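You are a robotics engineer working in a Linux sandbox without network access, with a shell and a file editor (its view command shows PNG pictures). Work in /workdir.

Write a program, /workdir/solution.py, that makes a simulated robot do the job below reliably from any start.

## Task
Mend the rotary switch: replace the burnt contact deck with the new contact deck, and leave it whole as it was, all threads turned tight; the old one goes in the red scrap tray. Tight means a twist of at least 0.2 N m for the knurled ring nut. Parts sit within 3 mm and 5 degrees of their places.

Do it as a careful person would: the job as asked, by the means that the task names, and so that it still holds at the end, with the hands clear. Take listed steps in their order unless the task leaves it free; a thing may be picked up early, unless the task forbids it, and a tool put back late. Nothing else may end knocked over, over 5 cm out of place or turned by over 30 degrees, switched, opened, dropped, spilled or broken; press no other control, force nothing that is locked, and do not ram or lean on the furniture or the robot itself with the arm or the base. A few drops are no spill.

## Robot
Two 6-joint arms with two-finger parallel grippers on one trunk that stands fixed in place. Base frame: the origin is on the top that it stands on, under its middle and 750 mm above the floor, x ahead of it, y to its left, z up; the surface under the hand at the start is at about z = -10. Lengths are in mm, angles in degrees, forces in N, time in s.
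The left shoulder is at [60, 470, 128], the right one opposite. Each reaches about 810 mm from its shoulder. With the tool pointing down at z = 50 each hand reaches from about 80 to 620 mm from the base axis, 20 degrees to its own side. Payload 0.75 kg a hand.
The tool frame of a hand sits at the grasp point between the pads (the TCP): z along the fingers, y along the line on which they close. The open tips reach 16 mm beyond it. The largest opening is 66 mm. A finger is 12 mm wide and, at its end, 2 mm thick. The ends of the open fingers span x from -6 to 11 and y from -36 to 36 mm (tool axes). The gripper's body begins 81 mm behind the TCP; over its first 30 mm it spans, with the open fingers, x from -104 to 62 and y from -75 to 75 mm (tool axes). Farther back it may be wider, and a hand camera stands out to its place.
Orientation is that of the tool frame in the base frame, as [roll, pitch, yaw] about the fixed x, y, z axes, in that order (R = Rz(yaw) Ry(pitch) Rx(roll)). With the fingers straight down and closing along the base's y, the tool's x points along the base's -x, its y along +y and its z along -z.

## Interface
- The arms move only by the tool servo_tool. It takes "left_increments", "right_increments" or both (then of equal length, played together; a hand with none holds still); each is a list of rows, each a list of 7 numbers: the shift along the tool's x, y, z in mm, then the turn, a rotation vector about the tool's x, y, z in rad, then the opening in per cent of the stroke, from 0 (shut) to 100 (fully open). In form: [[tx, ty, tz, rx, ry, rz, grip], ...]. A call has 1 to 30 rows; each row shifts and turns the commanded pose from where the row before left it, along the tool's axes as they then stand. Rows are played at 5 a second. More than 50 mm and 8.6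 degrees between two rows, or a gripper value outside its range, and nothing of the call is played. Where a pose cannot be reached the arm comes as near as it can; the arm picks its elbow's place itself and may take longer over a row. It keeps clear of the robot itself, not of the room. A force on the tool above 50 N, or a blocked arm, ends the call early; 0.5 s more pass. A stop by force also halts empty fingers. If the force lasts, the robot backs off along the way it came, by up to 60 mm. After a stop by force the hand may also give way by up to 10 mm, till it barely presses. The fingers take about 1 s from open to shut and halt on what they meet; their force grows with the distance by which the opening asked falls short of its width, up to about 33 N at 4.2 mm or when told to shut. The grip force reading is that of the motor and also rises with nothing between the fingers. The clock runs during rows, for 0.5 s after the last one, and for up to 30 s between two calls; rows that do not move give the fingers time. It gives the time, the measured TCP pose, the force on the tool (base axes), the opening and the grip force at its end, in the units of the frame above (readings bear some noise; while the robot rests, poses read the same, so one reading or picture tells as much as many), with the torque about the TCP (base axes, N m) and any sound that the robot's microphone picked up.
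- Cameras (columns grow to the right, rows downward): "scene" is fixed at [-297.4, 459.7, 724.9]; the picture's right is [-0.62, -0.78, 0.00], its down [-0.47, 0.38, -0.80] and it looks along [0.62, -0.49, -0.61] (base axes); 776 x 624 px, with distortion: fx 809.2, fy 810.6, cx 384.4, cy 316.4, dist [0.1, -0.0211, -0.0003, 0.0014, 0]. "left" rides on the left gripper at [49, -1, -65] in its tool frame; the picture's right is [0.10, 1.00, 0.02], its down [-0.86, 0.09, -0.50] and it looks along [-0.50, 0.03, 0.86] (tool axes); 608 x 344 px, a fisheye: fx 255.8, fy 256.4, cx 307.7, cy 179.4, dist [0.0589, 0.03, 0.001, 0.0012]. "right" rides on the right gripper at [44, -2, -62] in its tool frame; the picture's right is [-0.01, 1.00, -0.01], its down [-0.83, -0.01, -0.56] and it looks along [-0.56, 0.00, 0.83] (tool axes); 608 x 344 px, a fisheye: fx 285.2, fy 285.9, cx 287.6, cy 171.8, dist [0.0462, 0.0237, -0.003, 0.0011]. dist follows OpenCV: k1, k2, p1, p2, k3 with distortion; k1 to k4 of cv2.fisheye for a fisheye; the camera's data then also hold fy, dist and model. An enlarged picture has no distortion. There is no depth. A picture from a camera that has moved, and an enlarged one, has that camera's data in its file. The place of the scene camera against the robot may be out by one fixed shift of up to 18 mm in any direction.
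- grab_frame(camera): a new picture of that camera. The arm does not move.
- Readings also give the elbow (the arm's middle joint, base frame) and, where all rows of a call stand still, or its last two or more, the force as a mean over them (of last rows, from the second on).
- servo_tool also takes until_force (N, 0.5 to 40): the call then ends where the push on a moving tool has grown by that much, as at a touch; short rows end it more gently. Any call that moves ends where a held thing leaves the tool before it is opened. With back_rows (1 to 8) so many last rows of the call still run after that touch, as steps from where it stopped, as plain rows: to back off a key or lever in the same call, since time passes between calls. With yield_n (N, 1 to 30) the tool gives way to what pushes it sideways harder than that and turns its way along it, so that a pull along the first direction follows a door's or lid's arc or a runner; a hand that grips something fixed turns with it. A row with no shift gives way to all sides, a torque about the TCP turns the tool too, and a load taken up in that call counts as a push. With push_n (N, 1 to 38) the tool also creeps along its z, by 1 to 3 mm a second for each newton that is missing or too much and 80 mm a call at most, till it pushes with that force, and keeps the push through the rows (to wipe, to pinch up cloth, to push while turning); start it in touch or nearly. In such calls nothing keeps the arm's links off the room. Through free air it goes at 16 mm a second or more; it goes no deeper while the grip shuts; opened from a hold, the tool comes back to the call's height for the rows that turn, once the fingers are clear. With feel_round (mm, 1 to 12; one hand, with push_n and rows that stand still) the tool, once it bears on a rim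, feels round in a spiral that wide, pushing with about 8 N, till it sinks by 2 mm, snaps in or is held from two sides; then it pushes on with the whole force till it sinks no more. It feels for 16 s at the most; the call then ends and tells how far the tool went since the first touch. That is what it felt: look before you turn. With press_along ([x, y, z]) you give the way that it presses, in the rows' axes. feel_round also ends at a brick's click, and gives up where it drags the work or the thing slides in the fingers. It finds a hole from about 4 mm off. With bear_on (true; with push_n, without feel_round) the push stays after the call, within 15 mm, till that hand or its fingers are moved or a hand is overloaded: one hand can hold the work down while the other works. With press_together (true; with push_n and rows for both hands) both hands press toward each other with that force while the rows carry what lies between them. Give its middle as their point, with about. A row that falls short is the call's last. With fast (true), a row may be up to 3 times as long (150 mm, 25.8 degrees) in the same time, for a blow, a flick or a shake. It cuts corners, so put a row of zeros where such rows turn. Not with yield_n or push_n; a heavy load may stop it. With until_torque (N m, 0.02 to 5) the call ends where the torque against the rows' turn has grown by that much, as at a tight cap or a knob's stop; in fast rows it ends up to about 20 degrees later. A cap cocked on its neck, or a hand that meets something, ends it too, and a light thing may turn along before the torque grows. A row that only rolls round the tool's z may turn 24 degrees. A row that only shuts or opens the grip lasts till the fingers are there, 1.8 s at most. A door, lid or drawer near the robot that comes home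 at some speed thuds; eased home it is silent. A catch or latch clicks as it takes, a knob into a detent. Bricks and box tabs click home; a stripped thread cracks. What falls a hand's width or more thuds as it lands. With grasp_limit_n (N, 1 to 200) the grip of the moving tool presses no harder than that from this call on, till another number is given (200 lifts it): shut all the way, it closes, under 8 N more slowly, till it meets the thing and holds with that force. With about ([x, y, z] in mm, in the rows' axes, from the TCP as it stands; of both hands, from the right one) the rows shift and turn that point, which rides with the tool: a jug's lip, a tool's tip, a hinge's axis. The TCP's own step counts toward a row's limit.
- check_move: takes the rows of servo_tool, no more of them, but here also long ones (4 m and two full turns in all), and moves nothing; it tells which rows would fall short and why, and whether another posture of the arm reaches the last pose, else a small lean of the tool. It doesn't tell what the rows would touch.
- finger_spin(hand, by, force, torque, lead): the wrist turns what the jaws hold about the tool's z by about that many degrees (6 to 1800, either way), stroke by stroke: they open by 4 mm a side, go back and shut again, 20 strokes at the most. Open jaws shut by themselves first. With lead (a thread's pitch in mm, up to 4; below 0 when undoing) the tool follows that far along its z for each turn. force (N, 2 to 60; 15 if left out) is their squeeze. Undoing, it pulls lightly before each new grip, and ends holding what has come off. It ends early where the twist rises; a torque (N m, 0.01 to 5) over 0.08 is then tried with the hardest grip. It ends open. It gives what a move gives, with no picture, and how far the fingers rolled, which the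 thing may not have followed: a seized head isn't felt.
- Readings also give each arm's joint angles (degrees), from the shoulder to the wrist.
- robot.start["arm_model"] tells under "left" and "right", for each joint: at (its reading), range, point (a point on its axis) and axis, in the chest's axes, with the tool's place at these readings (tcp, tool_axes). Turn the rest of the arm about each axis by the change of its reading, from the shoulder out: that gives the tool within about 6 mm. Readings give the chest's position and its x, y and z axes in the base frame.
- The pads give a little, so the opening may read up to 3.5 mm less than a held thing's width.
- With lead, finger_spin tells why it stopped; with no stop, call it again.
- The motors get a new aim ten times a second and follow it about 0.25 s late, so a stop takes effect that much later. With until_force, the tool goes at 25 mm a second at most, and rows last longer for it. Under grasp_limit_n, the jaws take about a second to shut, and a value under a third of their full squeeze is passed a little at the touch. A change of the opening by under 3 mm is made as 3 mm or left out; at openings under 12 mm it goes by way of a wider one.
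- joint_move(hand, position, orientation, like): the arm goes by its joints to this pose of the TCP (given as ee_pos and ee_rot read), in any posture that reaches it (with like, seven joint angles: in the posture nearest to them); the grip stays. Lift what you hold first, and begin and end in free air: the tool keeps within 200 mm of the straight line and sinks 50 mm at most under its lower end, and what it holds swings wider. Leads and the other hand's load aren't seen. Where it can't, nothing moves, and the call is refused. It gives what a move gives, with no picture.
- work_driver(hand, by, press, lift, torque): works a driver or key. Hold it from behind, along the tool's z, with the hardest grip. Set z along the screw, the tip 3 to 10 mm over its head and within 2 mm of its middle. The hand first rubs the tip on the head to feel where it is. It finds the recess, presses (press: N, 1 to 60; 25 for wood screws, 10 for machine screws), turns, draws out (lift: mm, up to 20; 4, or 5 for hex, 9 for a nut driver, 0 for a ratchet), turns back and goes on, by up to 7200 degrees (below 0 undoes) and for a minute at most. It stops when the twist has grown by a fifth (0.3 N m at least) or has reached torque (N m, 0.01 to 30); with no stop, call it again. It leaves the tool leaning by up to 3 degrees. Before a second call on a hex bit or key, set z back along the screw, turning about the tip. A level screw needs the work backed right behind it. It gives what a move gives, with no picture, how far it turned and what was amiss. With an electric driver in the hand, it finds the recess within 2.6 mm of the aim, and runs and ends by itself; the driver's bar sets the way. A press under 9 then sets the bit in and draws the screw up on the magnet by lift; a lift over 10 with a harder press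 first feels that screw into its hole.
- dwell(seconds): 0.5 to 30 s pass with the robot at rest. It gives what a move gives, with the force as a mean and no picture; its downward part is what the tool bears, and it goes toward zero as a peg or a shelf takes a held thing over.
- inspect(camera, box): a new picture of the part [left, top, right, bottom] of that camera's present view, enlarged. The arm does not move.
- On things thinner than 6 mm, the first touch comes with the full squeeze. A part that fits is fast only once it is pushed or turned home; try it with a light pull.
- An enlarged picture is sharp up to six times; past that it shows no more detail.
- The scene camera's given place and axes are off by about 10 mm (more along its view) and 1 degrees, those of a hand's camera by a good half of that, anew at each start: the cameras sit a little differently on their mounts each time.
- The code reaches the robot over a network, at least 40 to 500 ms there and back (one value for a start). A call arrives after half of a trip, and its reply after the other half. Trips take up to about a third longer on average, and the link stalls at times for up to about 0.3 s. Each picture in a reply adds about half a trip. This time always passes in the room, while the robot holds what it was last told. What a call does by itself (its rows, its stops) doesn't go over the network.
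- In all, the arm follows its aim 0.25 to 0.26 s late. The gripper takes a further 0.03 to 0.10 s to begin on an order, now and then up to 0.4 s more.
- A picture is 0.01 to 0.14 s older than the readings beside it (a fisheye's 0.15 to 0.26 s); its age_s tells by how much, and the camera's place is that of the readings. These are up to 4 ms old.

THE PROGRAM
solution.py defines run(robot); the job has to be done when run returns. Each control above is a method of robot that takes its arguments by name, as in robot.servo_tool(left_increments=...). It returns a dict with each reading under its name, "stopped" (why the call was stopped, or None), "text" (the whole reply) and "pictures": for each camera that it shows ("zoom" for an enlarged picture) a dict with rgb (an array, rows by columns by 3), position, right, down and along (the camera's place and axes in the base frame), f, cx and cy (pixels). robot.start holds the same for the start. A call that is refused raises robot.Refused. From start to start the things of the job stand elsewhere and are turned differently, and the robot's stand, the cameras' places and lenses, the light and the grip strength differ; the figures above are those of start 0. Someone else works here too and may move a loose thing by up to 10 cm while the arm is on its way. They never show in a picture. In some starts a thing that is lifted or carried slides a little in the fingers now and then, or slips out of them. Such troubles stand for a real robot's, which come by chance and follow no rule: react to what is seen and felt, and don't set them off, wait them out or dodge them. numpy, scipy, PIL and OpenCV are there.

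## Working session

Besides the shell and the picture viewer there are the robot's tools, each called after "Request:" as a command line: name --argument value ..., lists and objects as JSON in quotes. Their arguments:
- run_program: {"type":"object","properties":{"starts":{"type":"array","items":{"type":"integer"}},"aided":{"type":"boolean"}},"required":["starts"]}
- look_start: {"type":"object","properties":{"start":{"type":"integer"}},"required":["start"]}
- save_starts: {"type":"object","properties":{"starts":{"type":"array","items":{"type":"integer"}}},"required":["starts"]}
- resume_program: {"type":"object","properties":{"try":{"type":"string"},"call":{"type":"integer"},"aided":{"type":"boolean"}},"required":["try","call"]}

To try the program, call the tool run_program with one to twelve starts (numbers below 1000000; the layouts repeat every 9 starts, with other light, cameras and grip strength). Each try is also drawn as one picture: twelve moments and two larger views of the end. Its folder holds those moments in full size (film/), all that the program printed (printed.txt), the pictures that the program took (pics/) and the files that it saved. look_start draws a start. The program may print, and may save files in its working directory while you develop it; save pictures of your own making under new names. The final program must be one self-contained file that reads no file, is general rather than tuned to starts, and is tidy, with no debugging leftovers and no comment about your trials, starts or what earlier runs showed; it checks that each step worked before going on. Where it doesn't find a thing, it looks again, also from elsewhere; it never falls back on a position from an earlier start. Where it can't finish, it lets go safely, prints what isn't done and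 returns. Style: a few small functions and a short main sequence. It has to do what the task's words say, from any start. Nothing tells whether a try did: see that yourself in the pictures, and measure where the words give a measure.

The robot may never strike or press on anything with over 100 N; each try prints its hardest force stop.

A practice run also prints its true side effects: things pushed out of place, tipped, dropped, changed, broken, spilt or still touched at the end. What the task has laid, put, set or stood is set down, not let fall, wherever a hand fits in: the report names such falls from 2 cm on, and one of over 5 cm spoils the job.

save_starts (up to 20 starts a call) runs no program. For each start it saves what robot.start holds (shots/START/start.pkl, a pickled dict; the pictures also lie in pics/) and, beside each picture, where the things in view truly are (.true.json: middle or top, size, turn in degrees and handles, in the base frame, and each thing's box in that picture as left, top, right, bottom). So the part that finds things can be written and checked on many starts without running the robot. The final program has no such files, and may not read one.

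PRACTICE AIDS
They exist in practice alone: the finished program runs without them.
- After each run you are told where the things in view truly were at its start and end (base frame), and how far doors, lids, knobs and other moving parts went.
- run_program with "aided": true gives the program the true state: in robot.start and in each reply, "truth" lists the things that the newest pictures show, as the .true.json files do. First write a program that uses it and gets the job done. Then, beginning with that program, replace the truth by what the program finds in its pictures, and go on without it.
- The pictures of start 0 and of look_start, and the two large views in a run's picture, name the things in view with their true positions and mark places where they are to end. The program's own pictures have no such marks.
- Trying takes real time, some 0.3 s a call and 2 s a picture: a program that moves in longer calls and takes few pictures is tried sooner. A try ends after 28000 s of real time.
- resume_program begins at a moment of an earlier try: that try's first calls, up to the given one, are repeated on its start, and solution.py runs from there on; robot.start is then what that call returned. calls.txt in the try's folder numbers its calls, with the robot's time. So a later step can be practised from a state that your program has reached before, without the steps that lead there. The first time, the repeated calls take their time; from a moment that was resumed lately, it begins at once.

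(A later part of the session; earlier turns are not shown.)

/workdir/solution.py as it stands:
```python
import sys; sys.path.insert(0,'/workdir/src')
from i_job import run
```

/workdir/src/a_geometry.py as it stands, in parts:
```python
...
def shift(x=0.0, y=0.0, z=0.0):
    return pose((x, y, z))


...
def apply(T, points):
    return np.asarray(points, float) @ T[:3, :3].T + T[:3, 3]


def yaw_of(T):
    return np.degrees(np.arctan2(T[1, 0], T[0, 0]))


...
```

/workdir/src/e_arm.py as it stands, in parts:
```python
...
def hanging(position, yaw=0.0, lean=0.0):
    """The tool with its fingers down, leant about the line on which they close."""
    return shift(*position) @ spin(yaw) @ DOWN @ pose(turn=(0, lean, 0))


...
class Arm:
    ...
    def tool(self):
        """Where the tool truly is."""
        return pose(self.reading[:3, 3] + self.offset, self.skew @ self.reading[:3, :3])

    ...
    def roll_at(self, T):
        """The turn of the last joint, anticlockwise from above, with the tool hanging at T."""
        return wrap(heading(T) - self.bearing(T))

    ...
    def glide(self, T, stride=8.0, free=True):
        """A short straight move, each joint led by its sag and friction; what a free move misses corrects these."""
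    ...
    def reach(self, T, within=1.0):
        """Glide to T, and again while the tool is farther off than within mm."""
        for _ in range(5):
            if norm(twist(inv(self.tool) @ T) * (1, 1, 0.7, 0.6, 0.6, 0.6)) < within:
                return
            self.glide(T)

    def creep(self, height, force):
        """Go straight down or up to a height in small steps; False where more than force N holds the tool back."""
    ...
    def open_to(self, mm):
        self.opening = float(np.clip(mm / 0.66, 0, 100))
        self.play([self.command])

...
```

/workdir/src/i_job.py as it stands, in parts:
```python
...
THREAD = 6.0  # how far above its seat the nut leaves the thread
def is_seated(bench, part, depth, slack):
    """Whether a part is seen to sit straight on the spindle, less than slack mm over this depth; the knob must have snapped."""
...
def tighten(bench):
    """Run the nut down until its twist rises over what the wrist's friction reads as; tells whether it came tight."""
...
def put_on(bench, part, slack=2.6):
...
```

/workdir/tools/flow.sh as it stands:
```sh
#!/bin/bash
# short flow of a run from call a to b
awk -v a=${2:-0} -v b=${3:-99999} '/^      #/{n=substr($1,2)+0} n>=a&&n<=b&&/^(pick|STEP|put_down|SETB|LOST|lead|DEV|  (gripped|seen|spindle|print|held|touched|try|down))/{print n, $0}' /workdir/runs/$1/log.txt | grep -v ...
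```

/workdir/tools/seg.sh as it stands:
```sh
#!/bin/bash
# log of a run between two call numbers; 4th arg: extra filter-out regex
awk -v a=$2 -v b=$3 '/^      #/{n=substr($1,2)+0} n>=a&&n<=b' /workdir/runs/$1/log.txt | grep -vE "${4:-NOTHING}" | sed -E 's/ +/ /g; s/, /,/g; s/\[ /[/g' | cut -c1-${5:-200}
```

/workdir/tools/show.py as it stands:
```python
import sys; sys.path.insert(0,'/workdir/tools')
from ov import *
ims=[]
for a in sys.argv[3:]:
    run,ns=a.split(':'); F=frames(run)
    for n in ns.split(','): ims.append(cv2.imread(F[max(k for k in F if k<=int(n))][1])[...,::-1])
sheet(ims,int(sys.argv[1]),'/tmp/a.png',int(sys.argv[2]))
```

Request:
run_program --starts '[142,143,144,145,146,147,148,149,150,151,152,153]' --aided true

```text
start 142: the program ran to its end; ended at 1093 s after 684 calls; force stops 0; side effects: none; picture: runs/057_start142/film.png
truly, at the start (base frame, mm): new contact deck middle [119.0, -58.0, 4.0], turned -100.0 degrees; scale plate middle [326.0, 17.0, 65.0], turned -100.0 degrees; knurled ring nut middle [326.0, 17.0, 76.0], turned 168.0 degrees; pointer knob middle [327.0, 17.0, 94.0], turned -100.0 degrees; burnt contact deck middle [326.0, 17.0, 53.0], turned -100.0 degrees; red scrap tray top [364.0, -237.0, 0.0], turned -105.0 degrees; switch leaflet middle [506.0, 65.0, 134.0], turned -98.0 degrees; red scrap tray middle [364.0, -237.0, 8.0], turned -105.0 degrees
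truly, at the end (base frame, mm): new contact deck middle [326.0, 17.0, 53.0], turned -99.0 degrees; scale plate middle [326.0, 17.0, 65.0], turned -100.0 degrees; knurled ring nut middle [326.0, 17.0, 74.0], turned -95.0 degrees; pointer knob middle [327.0, 17.0, 94.0], turned -100.0 degrees; burnt contact deck middle [367.0, -241.0, 8.0], turned 164.0 degrees; red scrap tray top [364.0, -237.0, 0.0], turned -105.0 degrees; red scrap tray middle [364.0, -237.0, 8.0], turned -105.0 degrees; switch leaflet middle [506.0, 65.0, 134.0], turned -98.0 degrees
The ring nut took a twist of 0.38 N m.
The switch is mended.

start 143: the program ran to its end; ended at 916 s after 726 calls; force stops 0; side effects: none; picture: runs/057_start143/film.png
truly, at the start (base frame, mm): new contact deck middle [248.0, -45.0, 1.0], turned -114.0 degrees; scale plate middle [292.0, 84.0, 61.0], turned -87.0 degrees; knurled ring nut middle [292.0, 84.0, 72.0], turned -58.0 degrees; pointer knob middle [293.0, 84.0, 90.0], turned -87.0 degrees; burnt contact deck middle [292.0, 84.0, 49.0], turned -87.0 degrees; red scrap tray top [411.0, -163.0, -3.0], turned -88.0 degrees; switch leaflet middle [485.0, 187.0, 122.0], turned -78.0 degrees; red scrap tray middle [411.0, -163.0, 5.0], turned -88.0 degrees
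truly, at the end (base frame, mm): new contact deck middle [292.0, 84.0, 49.0], turned -87.0 degrees; scale plate middle [292.0, 83.0, 61.0], turned -87.0 degrees; knurled ring nut middle [292.0, 84.0, 70.0], turned -21.0 degrees; pointer knob middle [293.0, 84.0, 90.0], turned -87.0 degrees; burnt contact deck middle [407.0, -161.0, 5.0], turned -177.0 degrees; red scrap tray top [411.0, -163.0, -3.0], turned -88.0 degrees; switch leaflet middle [485.0, 187.0, 122.0], turned -78.0 degrees; red scrap tray middle [411.0, -163.0, 5.0], turned -88.0 degrees
The ring nut took a twist of 0.46 N m.
The switch is mended.

start 144: the program ran to its end; ended at 977 s after 706 calls; force stops 0; side effects: none; picture: runs/057_start144/film.png
truly, at the start (base frame, mm): new contact deck middle [193.0, -26.0, -2.0], turned -24.0 degrees; scale plate middle [300.0, 106.0, 60.0], turned -82.0 degrees; knurled ring nut middle [300.0, 106.0, 71.0], turned -3.0 degrees; pointer knob middle [301.0, 106.0, 90.0], turned -82.0 degrees; burnt contact deck middle [300.0, 106.0, 48.0], turned -82.0 degrees; red scrap tray top [287.0, -186.0, -6.0], turned -86.0 degrees; switch leaflet middle [494.0, 223.0, 114.0], turned -85.0 degrees; red scrap tray middle [287.0, -186.0, 1.0], turned -86.0 degrees
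truly, at the end (base frame, mm): new contact deck middle [300.0, 106.0, 48.0], turned -82.0 degrees; scale plate middle [301.0, 106.0, 60.0], turned -82.0 degrees; knurled ring nut middle [300.0, 106.0, 69.0], turned 56.0 degrees; pointer knob middle [301.0, 106.0, 90.0], turned -82.0 degrees; burnt contact deck middle [284.0, -187.0, 2.0], turned -177.0 degrees; red scrap tray top [287.0, -186.0, -6.0], turned -86.0 degrees; red scrap tray middle [287.0, -186.0, 1.0], turned -86.0 degrees; switch leaflet middle [494.0, 223.0, 114.0], turned -85.0 degrees
The ring nut took a twist of 0.44 N m.
The switch is mended.

start 145: the program ran to its end; ended at 847 s after 684 calls; force stops 0; side effects: none; picture: runs/057_start145/film.png
truly, at the start (base frame, mm): new contact deck middle [185.0, -53.0, 2.0], turned -48.0 degrees; scale plate middle [296.0, 90.0, 61.0], turned -84.0 degrees; knurled ring nut middle [296.0, 90.0, 72.0], turned -5.0 degrees; pointer knob middle [297.0, 90.0, 90.0], turned -84.0 degrees; burnt contact deck middle [296.0, 90.0, 50.0], turned -84.0 degrees; red scrap tray top [277.0, -198.0, -2.0], turned -100.0 degrees; red scrap tray middle [277.0, -198.0, 6.0], turned -100.0 degrees; switch leaflet middle [552.0, 61.0, 122.0], turned -89.0 degrees
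truly, at the end (base frame, mm): new contact deck middle [296.0, 90.0, 50.0], turned -84.0 degrees; scale plate middle [296.0, 90.0, 61.0], turned -84.0 degrees; knurled ring nut middle [296.0, 90.0, 71.0], turned -60.0 degrees; pointer knob middle [297.0, 90.0, 90.0], turned -84.0 degrees; burnt contact deck middle [275.0, -190.0, 5.0], turned 170.0 degrees; red scrap tray top [277.0, -198.0, -2.0], turned -100.0 degrees; red scrap tray middle [277.0, -198.0, 6.0], turned -100.0 degrees; switch leaflet middle [552.0, 61.0, 122.0], turned -89.0 degrees
The ring nut took a twist of 0.37 N m.
The switch is mended.

start 146: the program ran to its end; ended at 870 s after 691 calls; force stops 0; side effects: none; picture: runs/057_start146/film.png
truly, at the start (base frame, mm): new contact deck middle [242.0, -172.0, -1.0], turned -74.0 degrees; scale plate middle [307.0, -19.0, 60.0], turned -104.0 degrees; knurled ring nut middle [307.0, -19.0, 70.0], turned -162.0 degrees; pointer knob middle [308.0, -19.0, 89.0], turned -104.0 degrees; burnt contact deck middle [307.0, -19.0, 48.0], turned -104.0 degrees; red scrap tray top [246.0, -361.0, -5.0], turned -79.0 degrees; red scrap tray middle [246.0, -361.0, 2.0], turned -79.0 degrees
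truly, at the end (base frame, mm): new contact deck middle [308.0, -19.0, 48.0], turned -104.0 degrees; scale plate middle [307.0, -20.0, 60.0], turned -106.0 degrees; knurled ring nut middle [307.0, -19.0, 69.0], turned 8.0 degrees; pointer knob middle [308.0, -19.0, 89.0], turned -103.0 degrees; burnt contact deck middle [243.0, -358.0, 3.0], turned -168.0 degrees; red scrap tray top [246.0, -361.0, -5.0], turned -79.0 degrees; red scrap tray middle [246.0, -361.0, 2.0], turned -79.0 degrees; switch leaflet middle [533.0, 47.0, 132.0], turned -95.0 degrees
The ring nut took a twist of 0.40 N m.
The switch is mended.

start 147: the program ran to its end; ended at 2891 s after 2001 calls; force stops 2, the hardest at 58 N; side effects: none; picture: runs/057_start147/film.png
truly, at the start (base frame, mm): new contact deck middle [114.0, -14.0, 5.0], turned -70.0 degrees; scale plate middle [305.0, 25.0, 65.0], turned -102.0 degrees; knurled ring nut middle [305.0, 25.0, 75.0], turned 155.0 degrees; pointer knob middle [306.0, 25.0, 94.0], turned -102.0 degrees; burnt contact deck middle [305.0, 25.0, 54.0], turned -102.0 degrees; red scrap tray top [335.0, -136.0, 2.0], turned -99.0 degrees; red scrap tray middle [335.0, -136.0, 10.0], turned -99.0 degrees; switch leaflet middle [592.0, 64.0, 121.0], turned -100.0 degrees
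truly, at the end (base frame, mm): new contact deck middle [305.0, 24.0, 54.0], turned -101.0 degrees; scale plate middle [304.0, 26.0, 65.0], turned -102.0 degrees; knurled ring nut middle [451.0, 241.0, 3.0], turned 130.0 degrees; pointer knob middle [300.0, 166.0, 10.0], turned -136.0 degrees; burnt contact deck middle [336.0, -147.0, 9.0], turned 170.0 degrees; red scrap tray top [335.0, -136.0, 2.0], turned -99.0 degrees; red scrap tray middle [335.0, -136.0, 10.0], turned -99.0 degrees; switch leaflet middle [592.0, 64.0, 121.0], turned -100.0 degrees
Setback in trying to scrap the burnt deck: stopped in row 7 (right hand): the held thing left the tool; the commanded pose is now the measured one.
Setback in trying to put on the new deck: the new deck doesn't go onto the spindle.
The ring nut took a twist of 0.33 N m.
Setback in trying to screw on the ring nut: the ring nut doesn't come tight on its seat.
Setback in trying to screw on the ring nut: the ring nut doesn't come to lie right.
The ring nut took a twist of 0.37 N m.
Setback in trying to screw on the ring nut: the ring nut doesn't come tight on its seat.
Setback in trying to screw on the ring nut: stopped in row 8 (left hand): the force on the tool passed its limit at 50 N (the readings are from after the stop); the commanded pose is now the measured one.
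The ring nut took a twist of 0.38 N m.
Setback in trying to screw on the ring nut: stopped in row 1 (left hand): the force on the tool passed its limit at 58 N (the readings are from after the stop); the commanded pose is now the measured one.
The ring nut took a twist of 0.36 N m.
Setback in trying to screw on the ring nut: the ring nut calls for another grasp.
Setback in trying to screw on the ring nut: the ring nut calls for another grasp.
Setback in trying to screw on the ring nut: something lies under the ring nut.
Setback in trying to screw on the ring nut: something lies under the ring nut.
Setback in trying to screw on the ring nut: something lies under the ring nut.
Stopped: every try to screw on the ring nut has failed. Still to do: screw on the ring nut, put on the knob.

start 148: the program ran to its end; ended at 887 s after 701 calls; force stops 0; side effects: none; picture: runs/057_start148/film.png
truly, at the start (base frame, mm): new contact deck middle [176.0, -25.0, 2.0], turned -53.0 degrees; scale plate middle [240.0, 93.0, 66.0], turned -76.0 degrees; knurled ring nut middle [240.0, 93.0, 77.0], turned 163.0 degrees; pointer knob middle [240.0, 94.0, 97.0], turned -76.0 degrees; burnt contact deck middle [240.0, 93.0, 54.0], turned -76.0 degrees; red scrap tray top [369.0, -160.0, -2.0], turned -91.0 degrees; switch leaflet middle [440.0, 226.0, 132.0], turned -71.0 degrees; red scrap tray middle [369.0, -160.0, 5.0], turned -91.0 degrees
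truly, at the end (base frame, mm): new contact deck middle [240.0, 94.0, 54.0], turned -77.0 degrees; scale plate middle [240.0, 94.0, 66.0], turned -76.0 degrees; knurled ring nut middle [240.0, 93.0, 76.0], turned 124.0 degrees; pointer knob middle [240.0, 94.0, 97.0], turned -76.0 degrees; burnt contact deck middle [365.0, -172.0, 6.0], turned 177.0 degrees; red scrap tray top [369.0, -160.0, -2.0], turned -91.0 degrees; switch leaflet middle [440.0, 226.0, 132.0], turned -71.0 degrees; red scrap tray middle [369.0, -160.0, 5.0], turned -91.0 degrees
The ring nut took a twist of 0.48 N m.
The switch is mended.

start 149: the program ran to its end; ended at 1246 s after 729 calls; force stops 0; side effects: none; picture: runs/057_start149/film.png
truly, at the start (base frame, mm): new contact deck middle [133.0, -4.0, 2.0], turned -87.0 degrees; scale plate middle [298.0, 71.0, 64.0], turned -86.0 degrees; knurled ring nut middle [298.0, 71.0, 75.0], turned -127.0 degrees; pointer knob middle [298.0, 71.0, 94.0], turned -86.0 degrees; burnt contact deck middle [298.0, 71.0, 52.0], turned -86.0 degrees; red scrap tray top [392.0, -260.0, -2.0], turned -68.0 degrees; switch leaflet middle [498.0, 184.0, 132.0], turned -69.0 degrees; red scrap tray middle [392.0, -260.0, 5.0], turned -68.0 degrees
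truly, at the end (base frame, mm): new contact deck middle [298.0, 71.0, 52.0], turned -86.0 degrees; scale plate middle [297.0, 72.0, 64.0], turned -84.0 degrees; knurled ring nut middle [298.0, 71.0, 74.0], turned -49.0 degrees; pointer knob middle [298.0, 71.0, 94.0], turned -86.0 degrees; burnt contact deck middle [396.0, -256.0, 6.0], turned -159.0 degrees; red scrap tray top [392.0, -260.0, -2.0], turned -68.0 degrees; red scrap tray middle [392.0, -260.0, 5.0], turned -68.0 degrees; switch leaflet middle [498.0, 184.0, 132.0], turned -69.0 degrees
The ring nut took a twist of 0.42 N m.
The switch is mended.

start 150: the program ran to its end; ended at 1013 s after 718 calls; force stops 0; side effects: none; picture: runs/057_start150/film.png
truly, at the start (base frame, mm): new contact deck middle [200.0, -138.0, 4.0], turned -80.0 degrees; scale plate middle [310.0, 11.0, 64.0], turned -101.0 degrees; knurled ring nut middle [310.0, 11.0, 73.0], turned 38.0 degrees; pointer knob middle [311.0, 11.0, 93.0], turned -101.0 degrees; burnt contact deck middle [310.0, 11.0, 52.0], turned -101.0 degrees; red scrap tray top [435.0, -273.0, 0.0], turned -128.0 degrees; switch leaflet middle [477.0, 76.0, 134.0], turned -100.0 degrees; red scrap tray middle [435.0, -273.0, 8.0], turned -128.0 degrees
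truly, at the end (base frame, mm): new contact deck middle [310.0, 11.0, 52.0], turned -101.0 degrees; scale plate middle [310.0, 11.0, 64.0], turned -99.0 degrees; knurled ring nut middle [310.0, 11.0, 73.0], turned -135.0 degrees; pointer knob middle [311.0, 11.0, 93.0], turned -101.0 degrees; burnt contact deck middle [442.0, -275.0, 8.0], turned 143.0 degrees; red scrap tray top [435.0, -273.0, 0.0], turned -128.0 degrees; red scrap tray middle [435.0, -273.0, 8.0], turned -128.0 degrees; switch leaflet middle [477.0, 76.0, 134.0], turned -100.0 degrees
The ring nut took a twist of 0.37 N m.
The switch is mended.

start 151: the program ran to its end; ended at 868 s after 694 calls; force stops 0; side effects: none; picture: runs/057_start151/film.png
truly, at the start (base frame, mm): new contact deck middle [119.0, -58.0, 4.0], turned -100.0 degrees; scale plate middle [326.0, 17.0, 65.0], turned -100.0 degrees; knurled ring nut middle [326.0, 17.0, 76.0], turned 168.0 degrees; pointer knob middle [327.0, 17.0, 94.0], turned -100.0 degrees; burnt contact deck middle [326.0, 17.0, 53.0], turned -100.0 degrees; red scrap tray top [364.0, -237.0, 0.0], turned -105.0 degrees; red scrap tray middle [364.0, -237.0, 8.0], turned -105.0 degrees; switch leaflet middle [506.0, 65.0, 134.0], turned -98.0 degrees
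truly, at the end (base frame, mm): new contact deck middle [326.0, 17.0, 53.0], turned -100.0 degrees; scale plate middle [326.0, 17.0, 65.0], turned -99.0 degrees; knurled ring nut middle [326.0, 17.0, 74.0], turned -44.0 degrees; pointer knob middle [327.0, 17.0, 94.0], turned -99.0 degrees; burnt contact deck middle [363.0, -235.0, 8.0], turned 165.0 degrees; red scrap tray top [364.0, -237.0, 0.0], turned -105.0 degrees; red scrap tray middle [364.0, -237.0, 8.0], turned -105.0 degrees; switch leaflet middle [506.0, 65.0, 134.0], turned -98.0 degrees
The ring nut took a twist of 0.36 N m.
The switch is mended.

start 152: the program ran to its end; ended at 1133 s after 734 calls; force stops 0; side effects: none; picture: runs/057_start152/film.png
truly, at the start (base frame, mm): new contact deck middle [248.0, -45.0, 1.0], turned -114.0 degrees; scale plate middle [292.0, 84.0, 61.0], turned -87.0 degrees; knurled ring nut middle [292.0, 84.0, 72.0], turned -58.0 degrees; pointer knob middle [293.0, 84.0, 90.0], turned -87.0 degrees; burnt contact deck middle [292.0, 84.0, 49.0], turned -87.0 degrees; red scrap tray top [411.0, -163.0, -3.0], turned -88.0 degrees; switch leaflet middle [485.0, 187.0, 122.0], turned -78.0 degrees; red scrap tray middle [411.0, -163.0, 5.0], turned -88.0 degrees
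truly, at the end (base frame, mm): new contact deck middle [292.0, 83.0, 49.0], turned -87.0 degrees; scale plate middle [292.0, 83.0, 61.0], turned -87.0 degrees; knurled ring nut middle [292.0, 84.0, 70.0], turned -17.0 degrees; pointer knob middle [293.0, 84.0, 90.0], turned -86.0 degrees; burnt contact deck middle [411.0, -157.0, 5.0], turned -177.0 degrees; red scrap tray top [411.0, -163.0, -3.0], turned -88.0 degrees; switch leaflet middle [485.0, 187.0, 122.0], turned -78.0 degrees; red scrap tray middle [411.0, -163.0, 5.0], turned -88.0 degrees
The ring nut took a twist of 0.46 N m.
The switch is mended.

start 153: the program ran to its end; ended at 978 s after 739 calls; force stops 0; side effects: none; picture: runs/057_start153/film.png
truly, at the start (base frame, mm): new contact deck middle [193.0, -26.0, -2.0], turned -24.0 degrees; scale plate middle [300.0, 106.0, 60.0], turned -82.0 degrees; knurled ring nut middle [300.0, 106.0, 71.0], turned -3.0 degrees; pointer knob middle [301.0, 106.0, 90.0], turned -82.0 degrees; burnt contact deck middle [300.0, 106.0, 48.0], turned -82.0 degrees; red scrap tray top [287.0, -186.0, -6.0], turned -86.0 degrees; switch leaflet middle [494.0, 223.0, 114.0], turned -85.0 degrees; red scrap tray middle [287.0, -186.0, 1.0], turned -86.0 degrees
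truly, at the end (base frame, mm): new contact deck middle [301.0, 106.0, 48.0], turned -82.0 degrees; scale plate middle [300.0, 106.0, 60.0], turned -82.0 degrees; knurled ring nut middle [300.0, 106.0, 69.0], turned 46.0 degrees; pointer knob middle [301.0, 106.0, 90.0], turned -82.0 degrees; burnt contact deck middle [287.0, -186.0, 2.0], turned -176.0 degrees; red scrap tray top [287.0, -186.0, -6.0], turned -86.0 degrees; red scrap tray middle [287.0, -186.0, 1.0], turned -86.0 degrees; switch leaflet middle [494.0, 223.0, 114.0], turned -85.0 degrees
The ring nut took a twist of 0.37 N m.
The switch is mended.
```

```bash
cd /workdir; grep -aE "^(mount|measure|worker)" runs/057_start147/log.txt | cut -c1-220; tools/flow.sh 057_start147 440 1130 "print|seen" | cut -c1-125
```

```text
mount 1.0 [ 2.03  0.49  1.42  0.02  0.23 -0.37]
mount 0.99 [-0.01  1.99  7.66 -0.02  0.08 -0.13]
measure 1.02 -1.39 [0.2  0.4  0.68 0.46 0.51]
worker left [ 300.58   35.83    0.     -0.     -0.   -101.64] [array([ 2.05, 20.51,  7.73,  4.23, -0.65,  0.09]), array([-0.7 ,  1.21,  6.71, -2.82,  2.23, -1.5 ])]
447 pick left new deck -0.0 0.0 0.1 [179.63 45.3 1.0 0.8 0.9 -74.5]
465 gripped 43.6 45.67 [-0.6 0.0 -0.1 0.0 0.0 -0.0]
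468 held new deck 0.94 moved [0.5 0.0 0.6 -0.0 -0.1 0.0] in tool [0.8 0.0 18.7 ] w 43.6
473 held new deck 0.92 moved [0.0 -0.0 -0.0 -0.0 -0.0 0.0] in tool [0.8 0.0 18.7] w 43.6
480 held new deck 0.92 moved [-0.0 -0.0 0.0 -0.1 -0.0 -0.0] in tool [0.8 0.0 18.7] w 43.6
485 try 0 [0. 0.] [0.42 0.5 88.2 -0.0 -0.0 0.1]
504 down [0.19 0.0 53.4 0.0 -0.2 0.0] 49.8 [7.6 -12.3 14. ]
507 down [0.13 0.3 53.5 0.0 -0.5 -0.3] 49.8 [7.7 -15.1 13.9]
510 down [0.3 0.15 54.0 0.5 -1.1 -0.7] 49.8 [7.4 -14.1 15. ]
513 down [0.43 0.3 54.4 1.1 -1.8 -0.8] 49.8 [6.6 -12.8 15.1]
516 held new deck 0.91 moved [-0.1 -0. 0.0 -0.0 0.6 -0.0] in tool [1.0 0.0 18.6] w 43.5
518 try 1 [-0.66 0.6] [-0.9 0.4 88.3 -0.0 -0.0 -0.1]
538 down [-0.12 -0.0 53.6 -0.0 -0.4 -0.0] 49.8 [5.7 -14. 14.5]
541 down [-0.01 0.5 53.8 0.0 -0.8 0.0] 49.8 [8. -15.1 14.3]
544 down [0.06 0.0 53.9 0.1 -1.0 -0.0] 49.8 [7.2 -11.5 12.8]
547 down [0.04 0.9 54.1 0.1 -1.5 0.3] 49.8 [6.2 -12.3 14.4]
550 held new deck 0.92 moved [-0.0 0.0 -0.0 0.0 0.4 0. ] in tool [1.0 0.0 18.6] w 43.5
551 try 2 [0.11 -1.2] [0.3 -0.6 88.9 0.2 0.0 0.1]
571 down [-0.15 -0.4 53.8 0.1 -0.0 -0.0] 49.8 [3.6 -8.6 12.5]
574 down [-0.23 -0.4 54.3 0.4 -0.6 0.5] 49.8 [7.4 -13.8 13. ]
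578 down [-0.39 -0.2 54.1 0.4 -0.9 0.6] 49.8 [8.7 -15.3 13.2]
582 down [-0.25 -0.0 54.6 0.7 -1.7 0.7] 49.8 [7.9 -14.2 15.4]
585 held new deck 0.93 moved [-0.0 -0. 0.0 -0.0 0.2 -0.0] in tool [1.1 0.0 18.6] w 43.5
587 try 3 [0.95 1.2] [0.9 1.0 88.2 -0.2 -0.1 -0.1]
607 down [0.83 0.6 53.7 -0.3 -0.2 0.0] 49.8 [-0.5 0.7 13.2]
610 down [0.98 0.6 53.5 -0.1 -0.3 -0.3 ] 49.8 [5.9 -10.8 13.4]
613 down [0.84 0.4 53.6 -0.2 -0.4 -0.7 ] 49.8 [4.2 -6.6 13.9]
616 down [1.03 0.4 53.7 -0.2 -0.7 -0.8 ] 49.8 [6.4 -10.9 14.9]
619 held new deck 0.92 moved [-0.1 0.0 0.0 0.3 0.4 0.0] in tool [1.2 0.0 18.5] w 43.5
624 try 4 [-1.77 -0.3] [-1.7 0.8 89.3 0.2 -0.1 -0.0]
627 down [-1.71 0.7 89.0 0.3 -0.2 -0.0] 49.8 [5.8 -11.4 17.1]
646 down [-0.14 0.0 54.1 0.4 -0.2 -0.0] 49.8 [6.3 -11.1 17.5]
650 down [0.04 0.2 54.6 0.6 -1.4 -0.1 ] 49.8 [2.1 -4.4 12.2]
654 down [-0.04 0.5 55.1 1.2 -2.2 0.1] 49.8 [5.4 -6. 12.2]
655 SETBACK the new deck doesn't go onto the spindle
655 STEP put_on new deck
660 put_down left new deck [216.01 224. 0.0 0.0 -0.0 -59.9] 0.05
665 held new deck 0.95 moved [-0.1 0.0 0.1 -0.0 0.9 0.0] in tool [1.3 0.0 18.4] w 43.5
674 touched at [-6.07 -1.5 4.3 -0.0 0.1 -0.6 ]
685 pick left new deck -0.0 0.0 0.11 [211.6 228.5 4.4 0.0 0.1 -60.5]
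700 gripped 43.8 45.67 [0.5 -0.4 1.1 0.0 0.1 0.0]
703 held new deck 0.94 moved [0.0 0.1 0.6 0.1 0.0 0.0] in tool [2.5 0.1 20.0] w 43.8
708 held new deck 0.9 moved [0.08 -0.0 -0.0 -0.0 -0.0 0. ] in tool [2.4 0.0 20.0] w 43.8
715 held new deck 0.91 moved [-0. -0. 0. -0.0 0.0 0. ] in tool [2.4 0.0 20.0] w 43.8
720 try 0 [0. 0.] [-0.5 -0.44 85.9 -0.3 0.0 -0.0]
740 down [0.34 0.1 52.7 -0.1 -0.0 0.2] 49.8 [7. -11.6 16. ]
753 spindle new deck 0.82 [0.0 -0.3 0.9 -0.1 -0.0 -0.2]
753 STEP put_on scale plate
759 pick left scale plate -0.0 0.0 0.13 [359.4 237.1 5.8 -0.2 -0.6 -44.0]
777 gripped 52.9 55.34 [-0.8 -1.2 2.1 -0.0 0.2 -0.0]
780 held scale plate 0.87 moved [0.2 0.0 0.0 0.0 0.1 0.0] in tool [0.9 0.0 18.1] w 52.9
785 held scale plate 0.92 moved [-0. -0.0 0.1 0.1 0.3 0.0] in tool [0.9 0.0 18. ] w 52.9
788 held scale plate 0.9 moved [0.03 0.0 -0.0 -0.0 -0.0 -0.0] in tool [0.8 0.0 18.0] w 52.9
793 try 0 [0. 0.] [0.76 1.2 88.7 0.3 -0.2 0.1]
807 down [0.24 0.4 67.1 0.5 -0.2 0.1] 65.1 [4.1 -8. 14.3]
820 spindle scale plate 0.88 [0.0 -0.3 0.7 0.0 0.1 -0.3]
820 STEP screw_on ring nut
824 pick left ring nut 30.0 0.0 0.16 [191.9 144.0 1.6 0.2 -0.0 -104.7]
841 gripped 25.2 27.6 [-0.65 0.0 3.7 -0.1 0.1 0.1]
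844 held ring nut 0.96 moved [0.1 0.4 0.1 -0.0 0.3 -0. ] in tool [0.9 0.3 19.5] w 25.2
849 held ring nut 0.96 moved [0.0 -0.0 0.3 -0.0 -0.0 0. ] in tool [1.0 0.2 19.2 ] w 25.1
856 held ring nut 0.95 moved [0.0 -0.1 0.2 -0.1 -0.0 -0. ] in tool [1.1 0.2 18.9] w 25.1
857 try 0 [0. 0.] [-0.5 -0.47 88.0 -0.1 -0.0 -0.0]
863 down [0.84 0.9 80.9 0.3 -0.5 0.0] 80.0 [6.9 -14.8 15.5]
874 spindle ring nut 0.76 [0.2 -0.6 7.6 -0.0 0.0 -0.1]
955 spindle ring nut 0.73 [-0.1 -0.6 7.2 0.0 -0.0 0.3]
1036 spindle ring nut 0.24 [0.2 -0.0 24.6 0.1 0.0 0.2 ]
1036 spindle ring nut 0.24 [0.2 -0.0 24.6 0.1 0.0 0.2 ]
1042 spindle ring nut 0.26 [0.0 0.1 24.4 -0.0 -0.0 0.0]
1042 spindle ring nut 0.26 [0.0 0.1 24.4 -0.0 -0.0 0.0]
1042 lead ring nut [300.58 35.8 0. ] left 0.33
1048 lead ring nut [400. 36. 0.] left 1.38
1054 SETBACK the ring nut doesn't come tight on its seat
1054 STEP screw_on ring nut
1060 pick right ring nut 90.0 180.0 13.47 [391.4 32.4 8.8 -155.1 -89.5 -2.8]
1094 gripped 24.8 27.39 [1.5 -2.7 1.8 -0.2 0.2 0.1]
1097 held ring nut 0.82 moved [0.1 -0.9 0.0 0.3 -0.1 -0. ] in tool [2.5 -0.2 9.5] w 24.8
1097 put_down right ring nut [192.01 -27.9 10.9 173.8 46.5 -0.2] 179.85
1102 held ring nut 0.76 moved [-0.0 -0.0 0.1 0.1 -0.0 0. ] in tool [2.5 -0.1 9.7 ] w 24.8
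1113 touched at [-3.41 1.7 -1.6 -0.5 -0.5 0.0]
1118 pick right ring nut 90.0 135.0 9.27 [189.9 -31.2 12.5 173.2 46.3 -0.8]
```

```bash
cd /workdir && tools/seg.sh 057_start147 872 956 "glide|creep|w 4[01]\.|switch" 135 | sed -E 's/picture.*(nut[^ ]*).*/pic \1/' | head -70; python tools/show.py 4 400 057_start147:874,955,1036,1048
```

```text
 #872 pic nut[305.0,25.0,80.0]147.0/0
 #874 pic nut[305.0,25.0,80.0]147.0/0
 spindle ring nut 0.76 [0.29 -0.61 7.68 -0.04 0.07 -0.13]
 #878 l t1172.7 n1 [296.2,14.9,88.5] [179.3,-4.6,-87.6] F [-3.2,5.5,6.6] M [0.27,0.2,-0.02] w 25.7
 #879 l t1175.0 n26 [294.2,15.0,88.8] [-176.4,-2.9,-151.2] F [5.3,-8.6,4.0] M [0.2,0.18,-0.11] w 24.9 stopped in row 6 (left hand): the
 #886 l t1183.4 n1 [297.9,14.4,88.5] [-176.6,2.9,134.4] F [-6.2,11.1,0.7] M [-0.32,-0.01,0.0] w 26.6
 #887 l t1184.3 n1 [297.9,14.3,88.5] [-176.7,3.1,131.6] F [-5.3,8.6,0.3] M [0.25,0.08,0.01] w 26.6
 ramp 0.02
 #888 l t1185.2 n1 [297.8,14.3,88.5] [-176.8,3.1,128.7] F [-11.1,19.0,0.0] M [-0.25,-0.22,0.05] w 26.6
 ramp 0.03
 #889 l t1186.2 n1 [297.7,14.2,88.5] [-177.0,3.1,125.8] F [-11.7,20.1,0.9] M [-0.34,-0.16,0.07] w 26.6
 ramp 0.05
 #890 l t1187.2 n1 [297.6,14.1,88.5] [-177.1,3.2,122.7] F [-7.4,10.2,0.0] M [-0.13,-0.23,0.06] w 26.6
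 ramp 0.04
 #891 l t1188.1 n1 [297.6,14.0,88.5] [-177.2,3.4,120.2] F [-0.7,-2.7,6.7] M [0.7,-0.18,0.2] w 26.6
 ramp 0.19
 #892 l t1189.0 n1 [297.4,13.9,88.5] [-177.4,3.5,117.1] F [1.9,-4.9,9.2] M [0.36,0.07,0.13] w 26.6
 ramp 0.14
 #893 l t1189.9 n1 [297.1,14.0,88.6] [-177.6,3.6,114.3] F [-5.3,4.7,1.2] M [0.02,-0.36,0.12] w 26.6
 ramp 0.09
 #894 l t1190.8 n1 [297.0,13.8,88.6] [-177.8,3.7,111.2] F [-0.9,-1.9,11.1] M [0.4,-0.26,0.24] w 26.6
 ramp 0.23
 #895 l t1192.0 n1 [296.9,13.8,88.6] [-178.0,3.8,108.1] F [-4.4,5.2,-0.3] M [-0.11,-0.29,0.19] w 26.6
 ramp 0.17
 #896 l t1192.9 n1 [296.8,13.8,88.6] [-178.2,3.9,105.1] F [-0.2,-2.8,3.4] M [0.35,-0.17,0.17] w 26.6
 ramp 0.16
 #902 l t1199.9 n1 [298.2,13.8,89.0] [-176.2,3.2,133.8] F [6.9,-16.8,6.2] M [0.33,0.13,-0.02] w 25.0
 #903 l t1200.9 n1 [298.1,13.8,89.1] [-176.3,3.4,130.9] F [5.1,-13.0,4.4] M [0.45,0.01,-0.02] w 25.0
 ramp -0.01
 #904 l t1201.8 n1 [298.0,13.7,89.1] [-176.4,3.6,128.0] F [4.8,-13.8,4.3] M [0.41,-0.03,0.04] w 25.0
 ramp 0.04
 #905 l t1202.7 n1 [297.9,13.6,89.1] [-176.6,3.8,124.7] F [4.0,-12.1,4.1] M [0.36,-0.06,0.01] w 25.0
 ramp 0.01
 #906 l t1203.7 n1 [297.8,13.5,89.1] [-176.7,3.9,122.0] F [4.1,-10.3,1.9] M [0.14,-0.19,0.05] w 25.0
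 ramp 0.03
 #907 l t1204.7 n1 [297.7,13.7,89.0] [-177.0,4.1,119.1] F [-0.4,-4.6,0.9] M [-0.22,-0.2,0.01] w 25.0
 ramp -0.01
 #908 l t1205.8 n1 [297.6,13.6,89.0] [-177.1,4.3,116.0] F [2.9,-9.8,2.2] M [-0.09,-0.23,0.07] w 25.0
 ramp 0.05
 #909 l t1206.7 n1 [297.4,13.5,89.0] [-177.4,4.4,112.9] F [8.5,-21.0,6.9] M [0.37,0.14,0.07] w 25.0
 ramp 0.09
 #910 l t1207.6 n1 [297.3,13.6,89.0] [-177.6,4.5,110.2] F [1.6,-8.2,0.2] M [-0.18,-0.18,0.07] w 25.0
 ramp 0.05
 #911 l t1208.7 n1 [297.1,13.3,88.9] [-177.8,4.8,106.8] F [4.6,-13.1,3.9] M [-0.08,-0.08,0.05] w 24.9
 ramp 0.04
 #912 l t1209.7 n1 [296.9,13.2,88.9] [-178.1,4.9,104.2] F [0.3,-5.2,0.7] M [-0.39,-0.01,0.08] w 24.9
 ramp 0.07
 #917 l t1216.8 n1 [296.4,14.5,88.7] [179.2,-4.6,-86.3] F [5.1,-9.4,4.9] M [-0.05,-0.05,-0.01] w 25.9
 #918 l t1222.8 n26 [295.6,17.0,88.5] [-177.7,3.5,112.7] F [4.9,-9.7,4.5] M [0.27,0.1,-0.08] w 25.4 stopped in row 15 (left hand): the 
 #923 l t1228.3 n1 [298.4,13.7,88.8] [-176.2,2.9,133.3] F [-7.0,8.9,1.9] M [-0.13,-0.11,-0.04] w 26.4
 #924 l t1229.2 n1 [298.3,13.6,88.8] [-176.3,3.0,130.9] F [-6.4,8.7,1.2] M [0.2,0.3,0.05] w 26.4
 ramp 0.08
 #925 l t1230.1 n1 [298.2,13.5,88.7] [-176.5,3.2,127.7] F [-10.7,14.4,0.5] M [-0.23,-0.21,0.01] w 26.4
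 ramp -0.01
 #926 l t1231.1 n1 [298.0,13.4,88.7] [-176.7,3.3,124.9] F [-9.7,11.4,0.0] M [0.12,0.17,0.06] w 26.4
 ramp 0.08
 #927 l t1232.1 n1 [297.9,13.3,88.7] [-176.9,3.5,121.9] F [-11.4,14.2,-0.5] M [-0.11,-0.13,0.03] w 26.4
 ramp 0.02
 #928 l t1233.0 n1 [297.7,13.3,88.5] [-177.0,3.7,118.9] F [-6.2,6.5,1.2] M [-0.03,-0.17,0.07] w 26.4
 ramp 0.06
 #929 l t1234.0 n1 [297.5,13.2,88.5] [-177.3,3.8,115.7] F [-4.8,3.0,1.3] M [-0.01,0.14,0.09] w 26.4
 ramp 0.1
 #930 l t1235.0 n1 [297.4,13.2,88.4] [-177.4,3.9,113.0] F [-6.8,5.1,1.9] M [-0.13,-0.05,0.09] w 26.4
 ramp 0.08
 #931 l t1235.9 n1 [297.2,13.2,88.4] [-177.6,4.0,110.1] F [-11.2,14.8,-0.2] M [-0.13,-0.24,0.2] w 26.4
 ramp 0.18
 #932 l t1236.8 n1 [297.5,13.0,88.8] [-177.8,3.9,107.6] F [-11.8,14.3,-1.0] M [-0.15,-0.19,0.32] w 26.4
 ramp 0.3
 #933 l t1237.8 n1 [297.4,12.9,88.8] [-177.9,4.0,104.9] F [-3.8,-1.7,6.8] M [0.17,-0.37,0.41] w 26.4
 ramp 0.38
```

View /tmp/a.png

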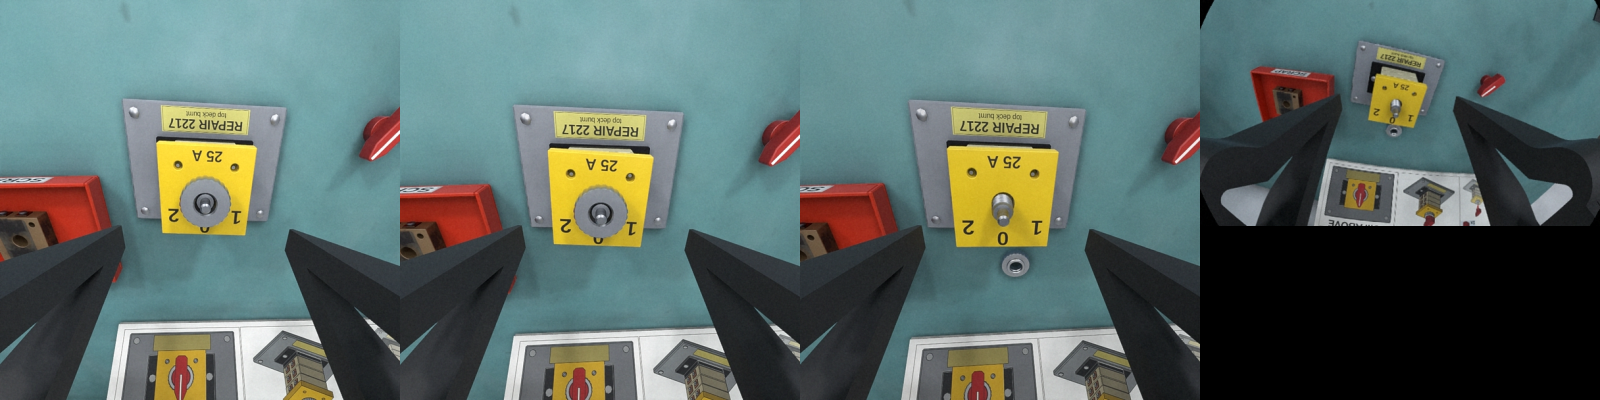

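```bash
cd /workdir && for n in 874 955 1036; do grep -a "#$n picture" runs/057_start147/log.txt | grep -oE "(plat|nut)\[[^]]*\][-0-9./]*" | tr '\n' ' '; echo; done; cat > tools/heights.py <<'E'
import glob,re,os,sys,numpy as np
R=[]
for d in sorted(glob.glob('/workdir/runs/0[3-9]*_start*')):
    b=os.path.basename(d)
    if int(b[:3])<int(sys.argv[1]) or not os.path.exists(d+'/log.txt'): continue
    r=dict(run=b,lay=int(b[9:])%9,false=0); step=''; ramp=False; zs=[]
    for l in open(d+'/log.txt',errors='ignore'):
        v=[float(x) for x in re.findall(r'-?\d+\.?\d*',l)]
        if l.startswith('measure'): r['s']=v[0]
        if l.startswith('STEP'): step=l[5:].strip()
        if l.startswith('  down'):
            k=step.split()[-1]; r[k]=v[2]-v[6]
            if k=='deck': r['s']=v[6]/48.63
        if l.startswith('  touched') and step=='take_off scale plate': r['tab']=v[2]
        if l.startswith('  stroke') and ramp: r['false']+=1; ramp=False
        if l.startswith('  stroke') and step.startswith('screw'): zs.append(v[4]-72.2*r['s']-19)
        if l.startswith('     ramp'): ramp=True
    if all(k in r for k in('s','deck','plate','nut','tab')) and zs: r['low']=min(zs); R.append(r)
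for lay in range(9):
    Q=[r for r in R if r['lay']==lay]
    if not Q: continue
    m=np.median([r['s'] for r in Q])
    for r in Q: r['ds']=100*(r['s']/m-1)
    print(lay,len(Q),round(m,3),np.round(sorted(r['ds'] for r in Q),1),{k:round(np.median([r[k] for r in Q]),1).item() for k in('deck','plate','nut','tab')})
for k in('deck','plate','nut','tab','low'):
    x,y=np.array([(r['ds'],r[k]) for r in R]).T; p=np.polyfit(x,y,1); print(k,np.percentile(y,[0,5,50,95,100]).round(1),'slope',p.round(2),'resid',np.std(y-np.polyval(p,x)).round(2))
for r in sorted(R,key=lambda r:r['low']-r['plate'])[:10]+[r for r in R if r['false']]: print({k:(round(float(v),1) if isinstance(v,float) else v) for k,v in r.items() if k!='s'})
E
python tools/heights.py 38
```

```text
plat[304.0, 25.0, 65.0]-102.0/0 nut[305.0, 25.0, 80.0]147.0/0 
plat[305.0, 24.0, 65.0]-104.0/0 nut[305.0, 25.0, 79.0]-177.0/0 
plat[305.0, 26.0, 65.0]-102.0/0 nut[392.0, 24.0, 3.0]-10.0/180 
0 7 1.028 [-0.4 -0.4 -0.1  0.   0.   0.1  0.3] {'deck': 1.0, 'plate': 0.4, 'nut': -0.6, 'tab': 2.7}
1 6 0.989 [-0.2 -0.1 -0.1  0.1  0.2  0.3] {'deck': 0.7, 'plate': 0.0, 'nut': -2.5, 'tab': -0.4}
2 9 1.011 [-0.2 -0.2 -0.1 -0.1  0.   0.   0.1  0.2  0.3] {'deck': 0.8, 'plate': -0.3, 'nut': -2.2, 'tab': 1.3}
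3 8 1.008 [-0.2 -0.2 -0.1 -0.   0.   0.1  0.1  1.7] {'deck': 1.8, 'plate': 0.7, 'nut': -1.3, 'tab': 2.5}
4 10 1.058 [-0.2 -0.1 -0.1 -0.  -0.   0.   0.2  0.3  0.3  0.3] {'deck': 0.4, 'plate': -0.2, 'nut': -2.1, 'tab': 0.2}
5 7 1.032 [-0.1 -0.1  0.   0.   0.1  0.2  0.4] {'deck': 0.9, 'plate': -0.1, 'nut': -1.6, 'tab': 1.7}
6 9 0.983 [-0.4 -0.3 -0.3 -0.   0.   0.   0.   0.2  0.7] {'deck': 0.3, 'plate': -0.7, 'nut': -1.3, 'tab': 0.3}
7 7 1.004 [-0.3 -0.1 -0.   0.   0.   0.2  0.6] {'deck': 0.7, 'plate': -0.5, 'nut': -1.2, 'tab': -0.5}
8 7 0.993 [-0.1 -0.1 -0.1  0.   0.   0.1  0.6] {'deck': 1.0, 'plate': 0.2, 'nut': -0.6, 'tab': 1.5}
deck [-1.  -0.   0.8  2.   2.9] slope [0.56 0.77] resid 0.61
plate [-1.2 -0.9 -0.1  0.7  1.9] slope [ 0.53 -0.05] resid 0.56
nut [-4.  -2.8 -1.6 -0.   4.9] slope [ 0.14 -1.5 ] resid 1.14
tab [-1.7 -1.   0.8  3.7  5.7] slope [2.11 1.  ] resid 1.41
low [-3.4 -2.9 -1.7 -0.5  1. ] slope [ 0.9  -1.74] resid 0.73
{'run': '055_start136', 'lay': 1, 'false': 0, 'tab': -1.2, 'deck': 0.5, 'plate': -0.1, 'nut': -2.7, 'knob': -3.4, 'low': -3.2, 'ds': -0.1}
{'run': '047_start12012', 'lay': 6, 'false': 0, 'tab': -0.3, 'deck': -0.2, 'plate': -0.4, 'nut': -1.6, 'knob': -2.4, 'low': -3.4, 'ds': 0.2}
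{'run': '045_start72', 'lay': 0, 'false': 0, 'tab': 4.5, 'deck': 1.1, 'plate': 0.6, 'nut': 0.1, 'knob': -2.7, 'low': -2.3, 'ds': -0.1}
{'run': '057_start146', 'lay': 2, 'false': 0, 'tab': 0.6, 'deck': 2.6, 'plate': 0.7, 'nut': -2.3, 'knob': -1.5, 'low': -2.0, 'ds': -0.1}
{'run': '057_start149', 'lay': 5, 'false': 0, 'tab': 1.9, 'deck': 1.0, 'plate': -0.1, 'nut': -1.6, 'knob': -2.3, 'low': -2.7, 'ds': 0.0}
{'run': '044_start65', 'lay': 2, 'false': 0, 'tab': 0.2, 'deck': 1.1, 'plate': -0.4, 'nut': -2.2, 'knob': -2.2, 'low': -3.0, 'ds': 0.0}
{'run': '055_start139', 'lay': 4, 'false': 0, 'tab': 1.6, 'deck': 0.5, 'plate': 0.1, 'nut': -1.3, 'knob': -2.7, 'low': -2.4, 'ds': 0.3}
{'run': '044_start66', 'lay': 3, 'false': 0, 'tab': 4.2, 'deck': 1.6, 'plate': 0.9, 'nut': -1.2, 'knob': -3.0, 'low': -1.6, 'ds': -0.0}
{'run': '047_start6006', 'lay': 3, 'false': 1, 'tab': 2.5, 'deck': 1.6, 'plate': 0.7, 'nut': -1.3, 'knob': -0.7, 'low': -1.7, 'ds': -0.2}
{'run': '057_start144', 'lay': 0, 'false': 0, 'tab': 2.3, 'deck': 1.0, 'plate': 0.2, 'nut': -0.6, 'knob': -4.1, 'low': -2.2, 'ds': -0.4}
{'run': '038_start57', 'lay': 3, 'false': 2, 'tab': 2.5, 'deck': 1.7, 'plate': 0.8, 'nut': -1.4, 'knob': -2.8, 'low': -1.0, 'ds': 0.0}
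{'run': '044_start62', 'lay': 8, 'false': 1, 'tab': 1.3, 'deck': 0.9, 'plate': -0.1, 'nut': -0.6, 'knob': -2.4, 'low': -1.8, 'ds': -0.1}
{'run': '045_start76', 'lay': 4, 'false': 1, 'tab': -1.7, 'deck': 0.8, 'plate': 0.7, 'nut': -2.4, 'knob': -3.0, 'low': -1.6, 'ds': -0.0}
{'run': '045_start77', 'lay': 5, 'false': 1, 'tab': 2.0, 'deck': 0.8, 'plate': -0.3, 'nut': -2.3, 'knob': -3.4, 'low': -0.4, 'ds': 0.2}
{'run': '045_start78', 'lay': 6, 'false': 1, 'tab': 0.9, 'deck': 0.6, 'plate': -0.5, 'nut': -0.9, 'knob': -3.0, 'low': -2.2, 'ds': -0.3}
{'run': '047_start6006', 'lay': 3, 'false': 1, 'tab': 2.5, 'deck': 1.6, 'plate': 0.7, 'nut': -1.3, 'knob': -0.7, 'low': -1.7, 'ds': -0.2}
{'run': '047_start7007', 'lay': 5, 'false': 1, 'tab': 3.3, 'deck': 0.9, 'plate': -0.0, 'nut': -1.2, 'knob': -2.7, 'low': -0.2, 'ds': 0.4}
{'run': '055_start137', 'lay': 2, 'false': 1, 'tab': 0.7, 'deck': 0.5, 'plate': 0.5, 'nut': -1.7, 'knob': -3.8, 'low': -1.1, 'ds': 0.1}
{'run': '055_start138', 'lay': 3, 'false': 1, 'tab': 2.8, 'deck': 2.2, 'plate': 1.1, 'nut': -2.2, 'low': -1.1, 'ds': 0.1}
{'run': '056_start138', 'lay': 3, 'false': 1, 'tab': -0.0, 'deck': 1.3, 'plate': 0.5, 'nut': -1.6, 'knob': -2.0, 'low': -1.4, 'ds': 0.1}
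{'run': '057_start143', 'lay': 8, 'false': 1, 'tab': 3.4, 'deck': 1.0, 'plate': 0.2, 'nut': -0.7, 'knob': -3.2, 'low': -1.3, 'ds': 0.0}
{'run': '057_start147', 'lay': 3, 'false': 4, 'tab': 5.7, 'deck': 2.9, 'plate': 1.9, 'nut': -0.4, 'low': 1.0, 'ds': 1.7}
```

```bash
cd /workdir && cp tools/dev_resume.py solution.py && cat > tools/resume_body.py <<'E'
arm=bench.worker; nut=bench.nut
put_on(bench,nut,slack=THREAD)
for roll in (155,15):
    arm.open_to(41); arm.roll(roll-arm.roll_at(arm.command))
    arm.reach(hanging(apply(bench.switch,(0,0,nut.seat+27)),yaw_of(arm.tool@DOWN)),1.2)
    arm.creep(nut.seat+8,4); print('touch at',arm.tool[2,3]-nut.seat,arm.force)
    z=arm.tool[2,3]; arm.glide(shift(z=8)@arm.tool,free=False)
seat=nut.seat; nut.seat=z-19+4.5
print(tighten(bench)); nut.seat=seat
print(is_seated(bench,nut,nut.seat,4))
E
```

```text
(no output)
```

Request:
resume_program --try "057_start147" --call 820 --aided true

```text
start 147: the program ran to its end; ended at 1326 s after 147 calls; force stops 0; side effects: none; picture: runs/058_start147/film.png
truly, at the start (base frame, mm): new contact deck middle [114.0, -14.0, 5.0], turned -70.0 degrees; scale plate middle [305.0, 25.0, 65.0], turned -102.0 degrees; knurled ring nut middle [305.0, 25.0, 75.0], turned 155.0 degrees; pointer knob middle [306.0, 25.0, 94.0], turned -102.0 degrees; burnt contact deck middle [305.0, 25.0, 54.0], turned -102.0 degrees; red scrap tray top [335.0, -136.0, 2.0], turned -99.0 degrees; red scrap tray middle [335.0, -136.0, 10.0], turned -99.0 degrees; switch leaflet middle [592.0, 64.0, 121.0], turned -100.0 degrees
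truly, at the end (base frame, mm): new contact deck middle [305.0, 25.0, 54.0], turned -102.0 degrees; scale plate middle [305.0, 25.0, 65.0], turned -102.0 degrees; knurled ring nut middle [305.0, 25.0, 75.0], turned 141.0 degrees; pointer knob middle [300.0, 166.0, 10.0], turned -136.0 degrees; burnt contact deck middle [336.0, -147.0, 9.0], turned 170.0 degrees; red scrap tray top [335.0, -136.0, 2.0], turned -99.0 degrees; red scrap tray middle [335.0, -136.0, 10.0], turned -99.0 degrees; switch leaflet middle [592.0, 64.0, 121.0], turned -100.0 degrees
resuming 057_start147 820
touch at 19.921904395652504 [  6.9 -12.1  14.4]
touch at 20.121904395652507 [ 2.  -5.  11.6]
The ring nut took a twist of 0.55 N m.
True
True
```

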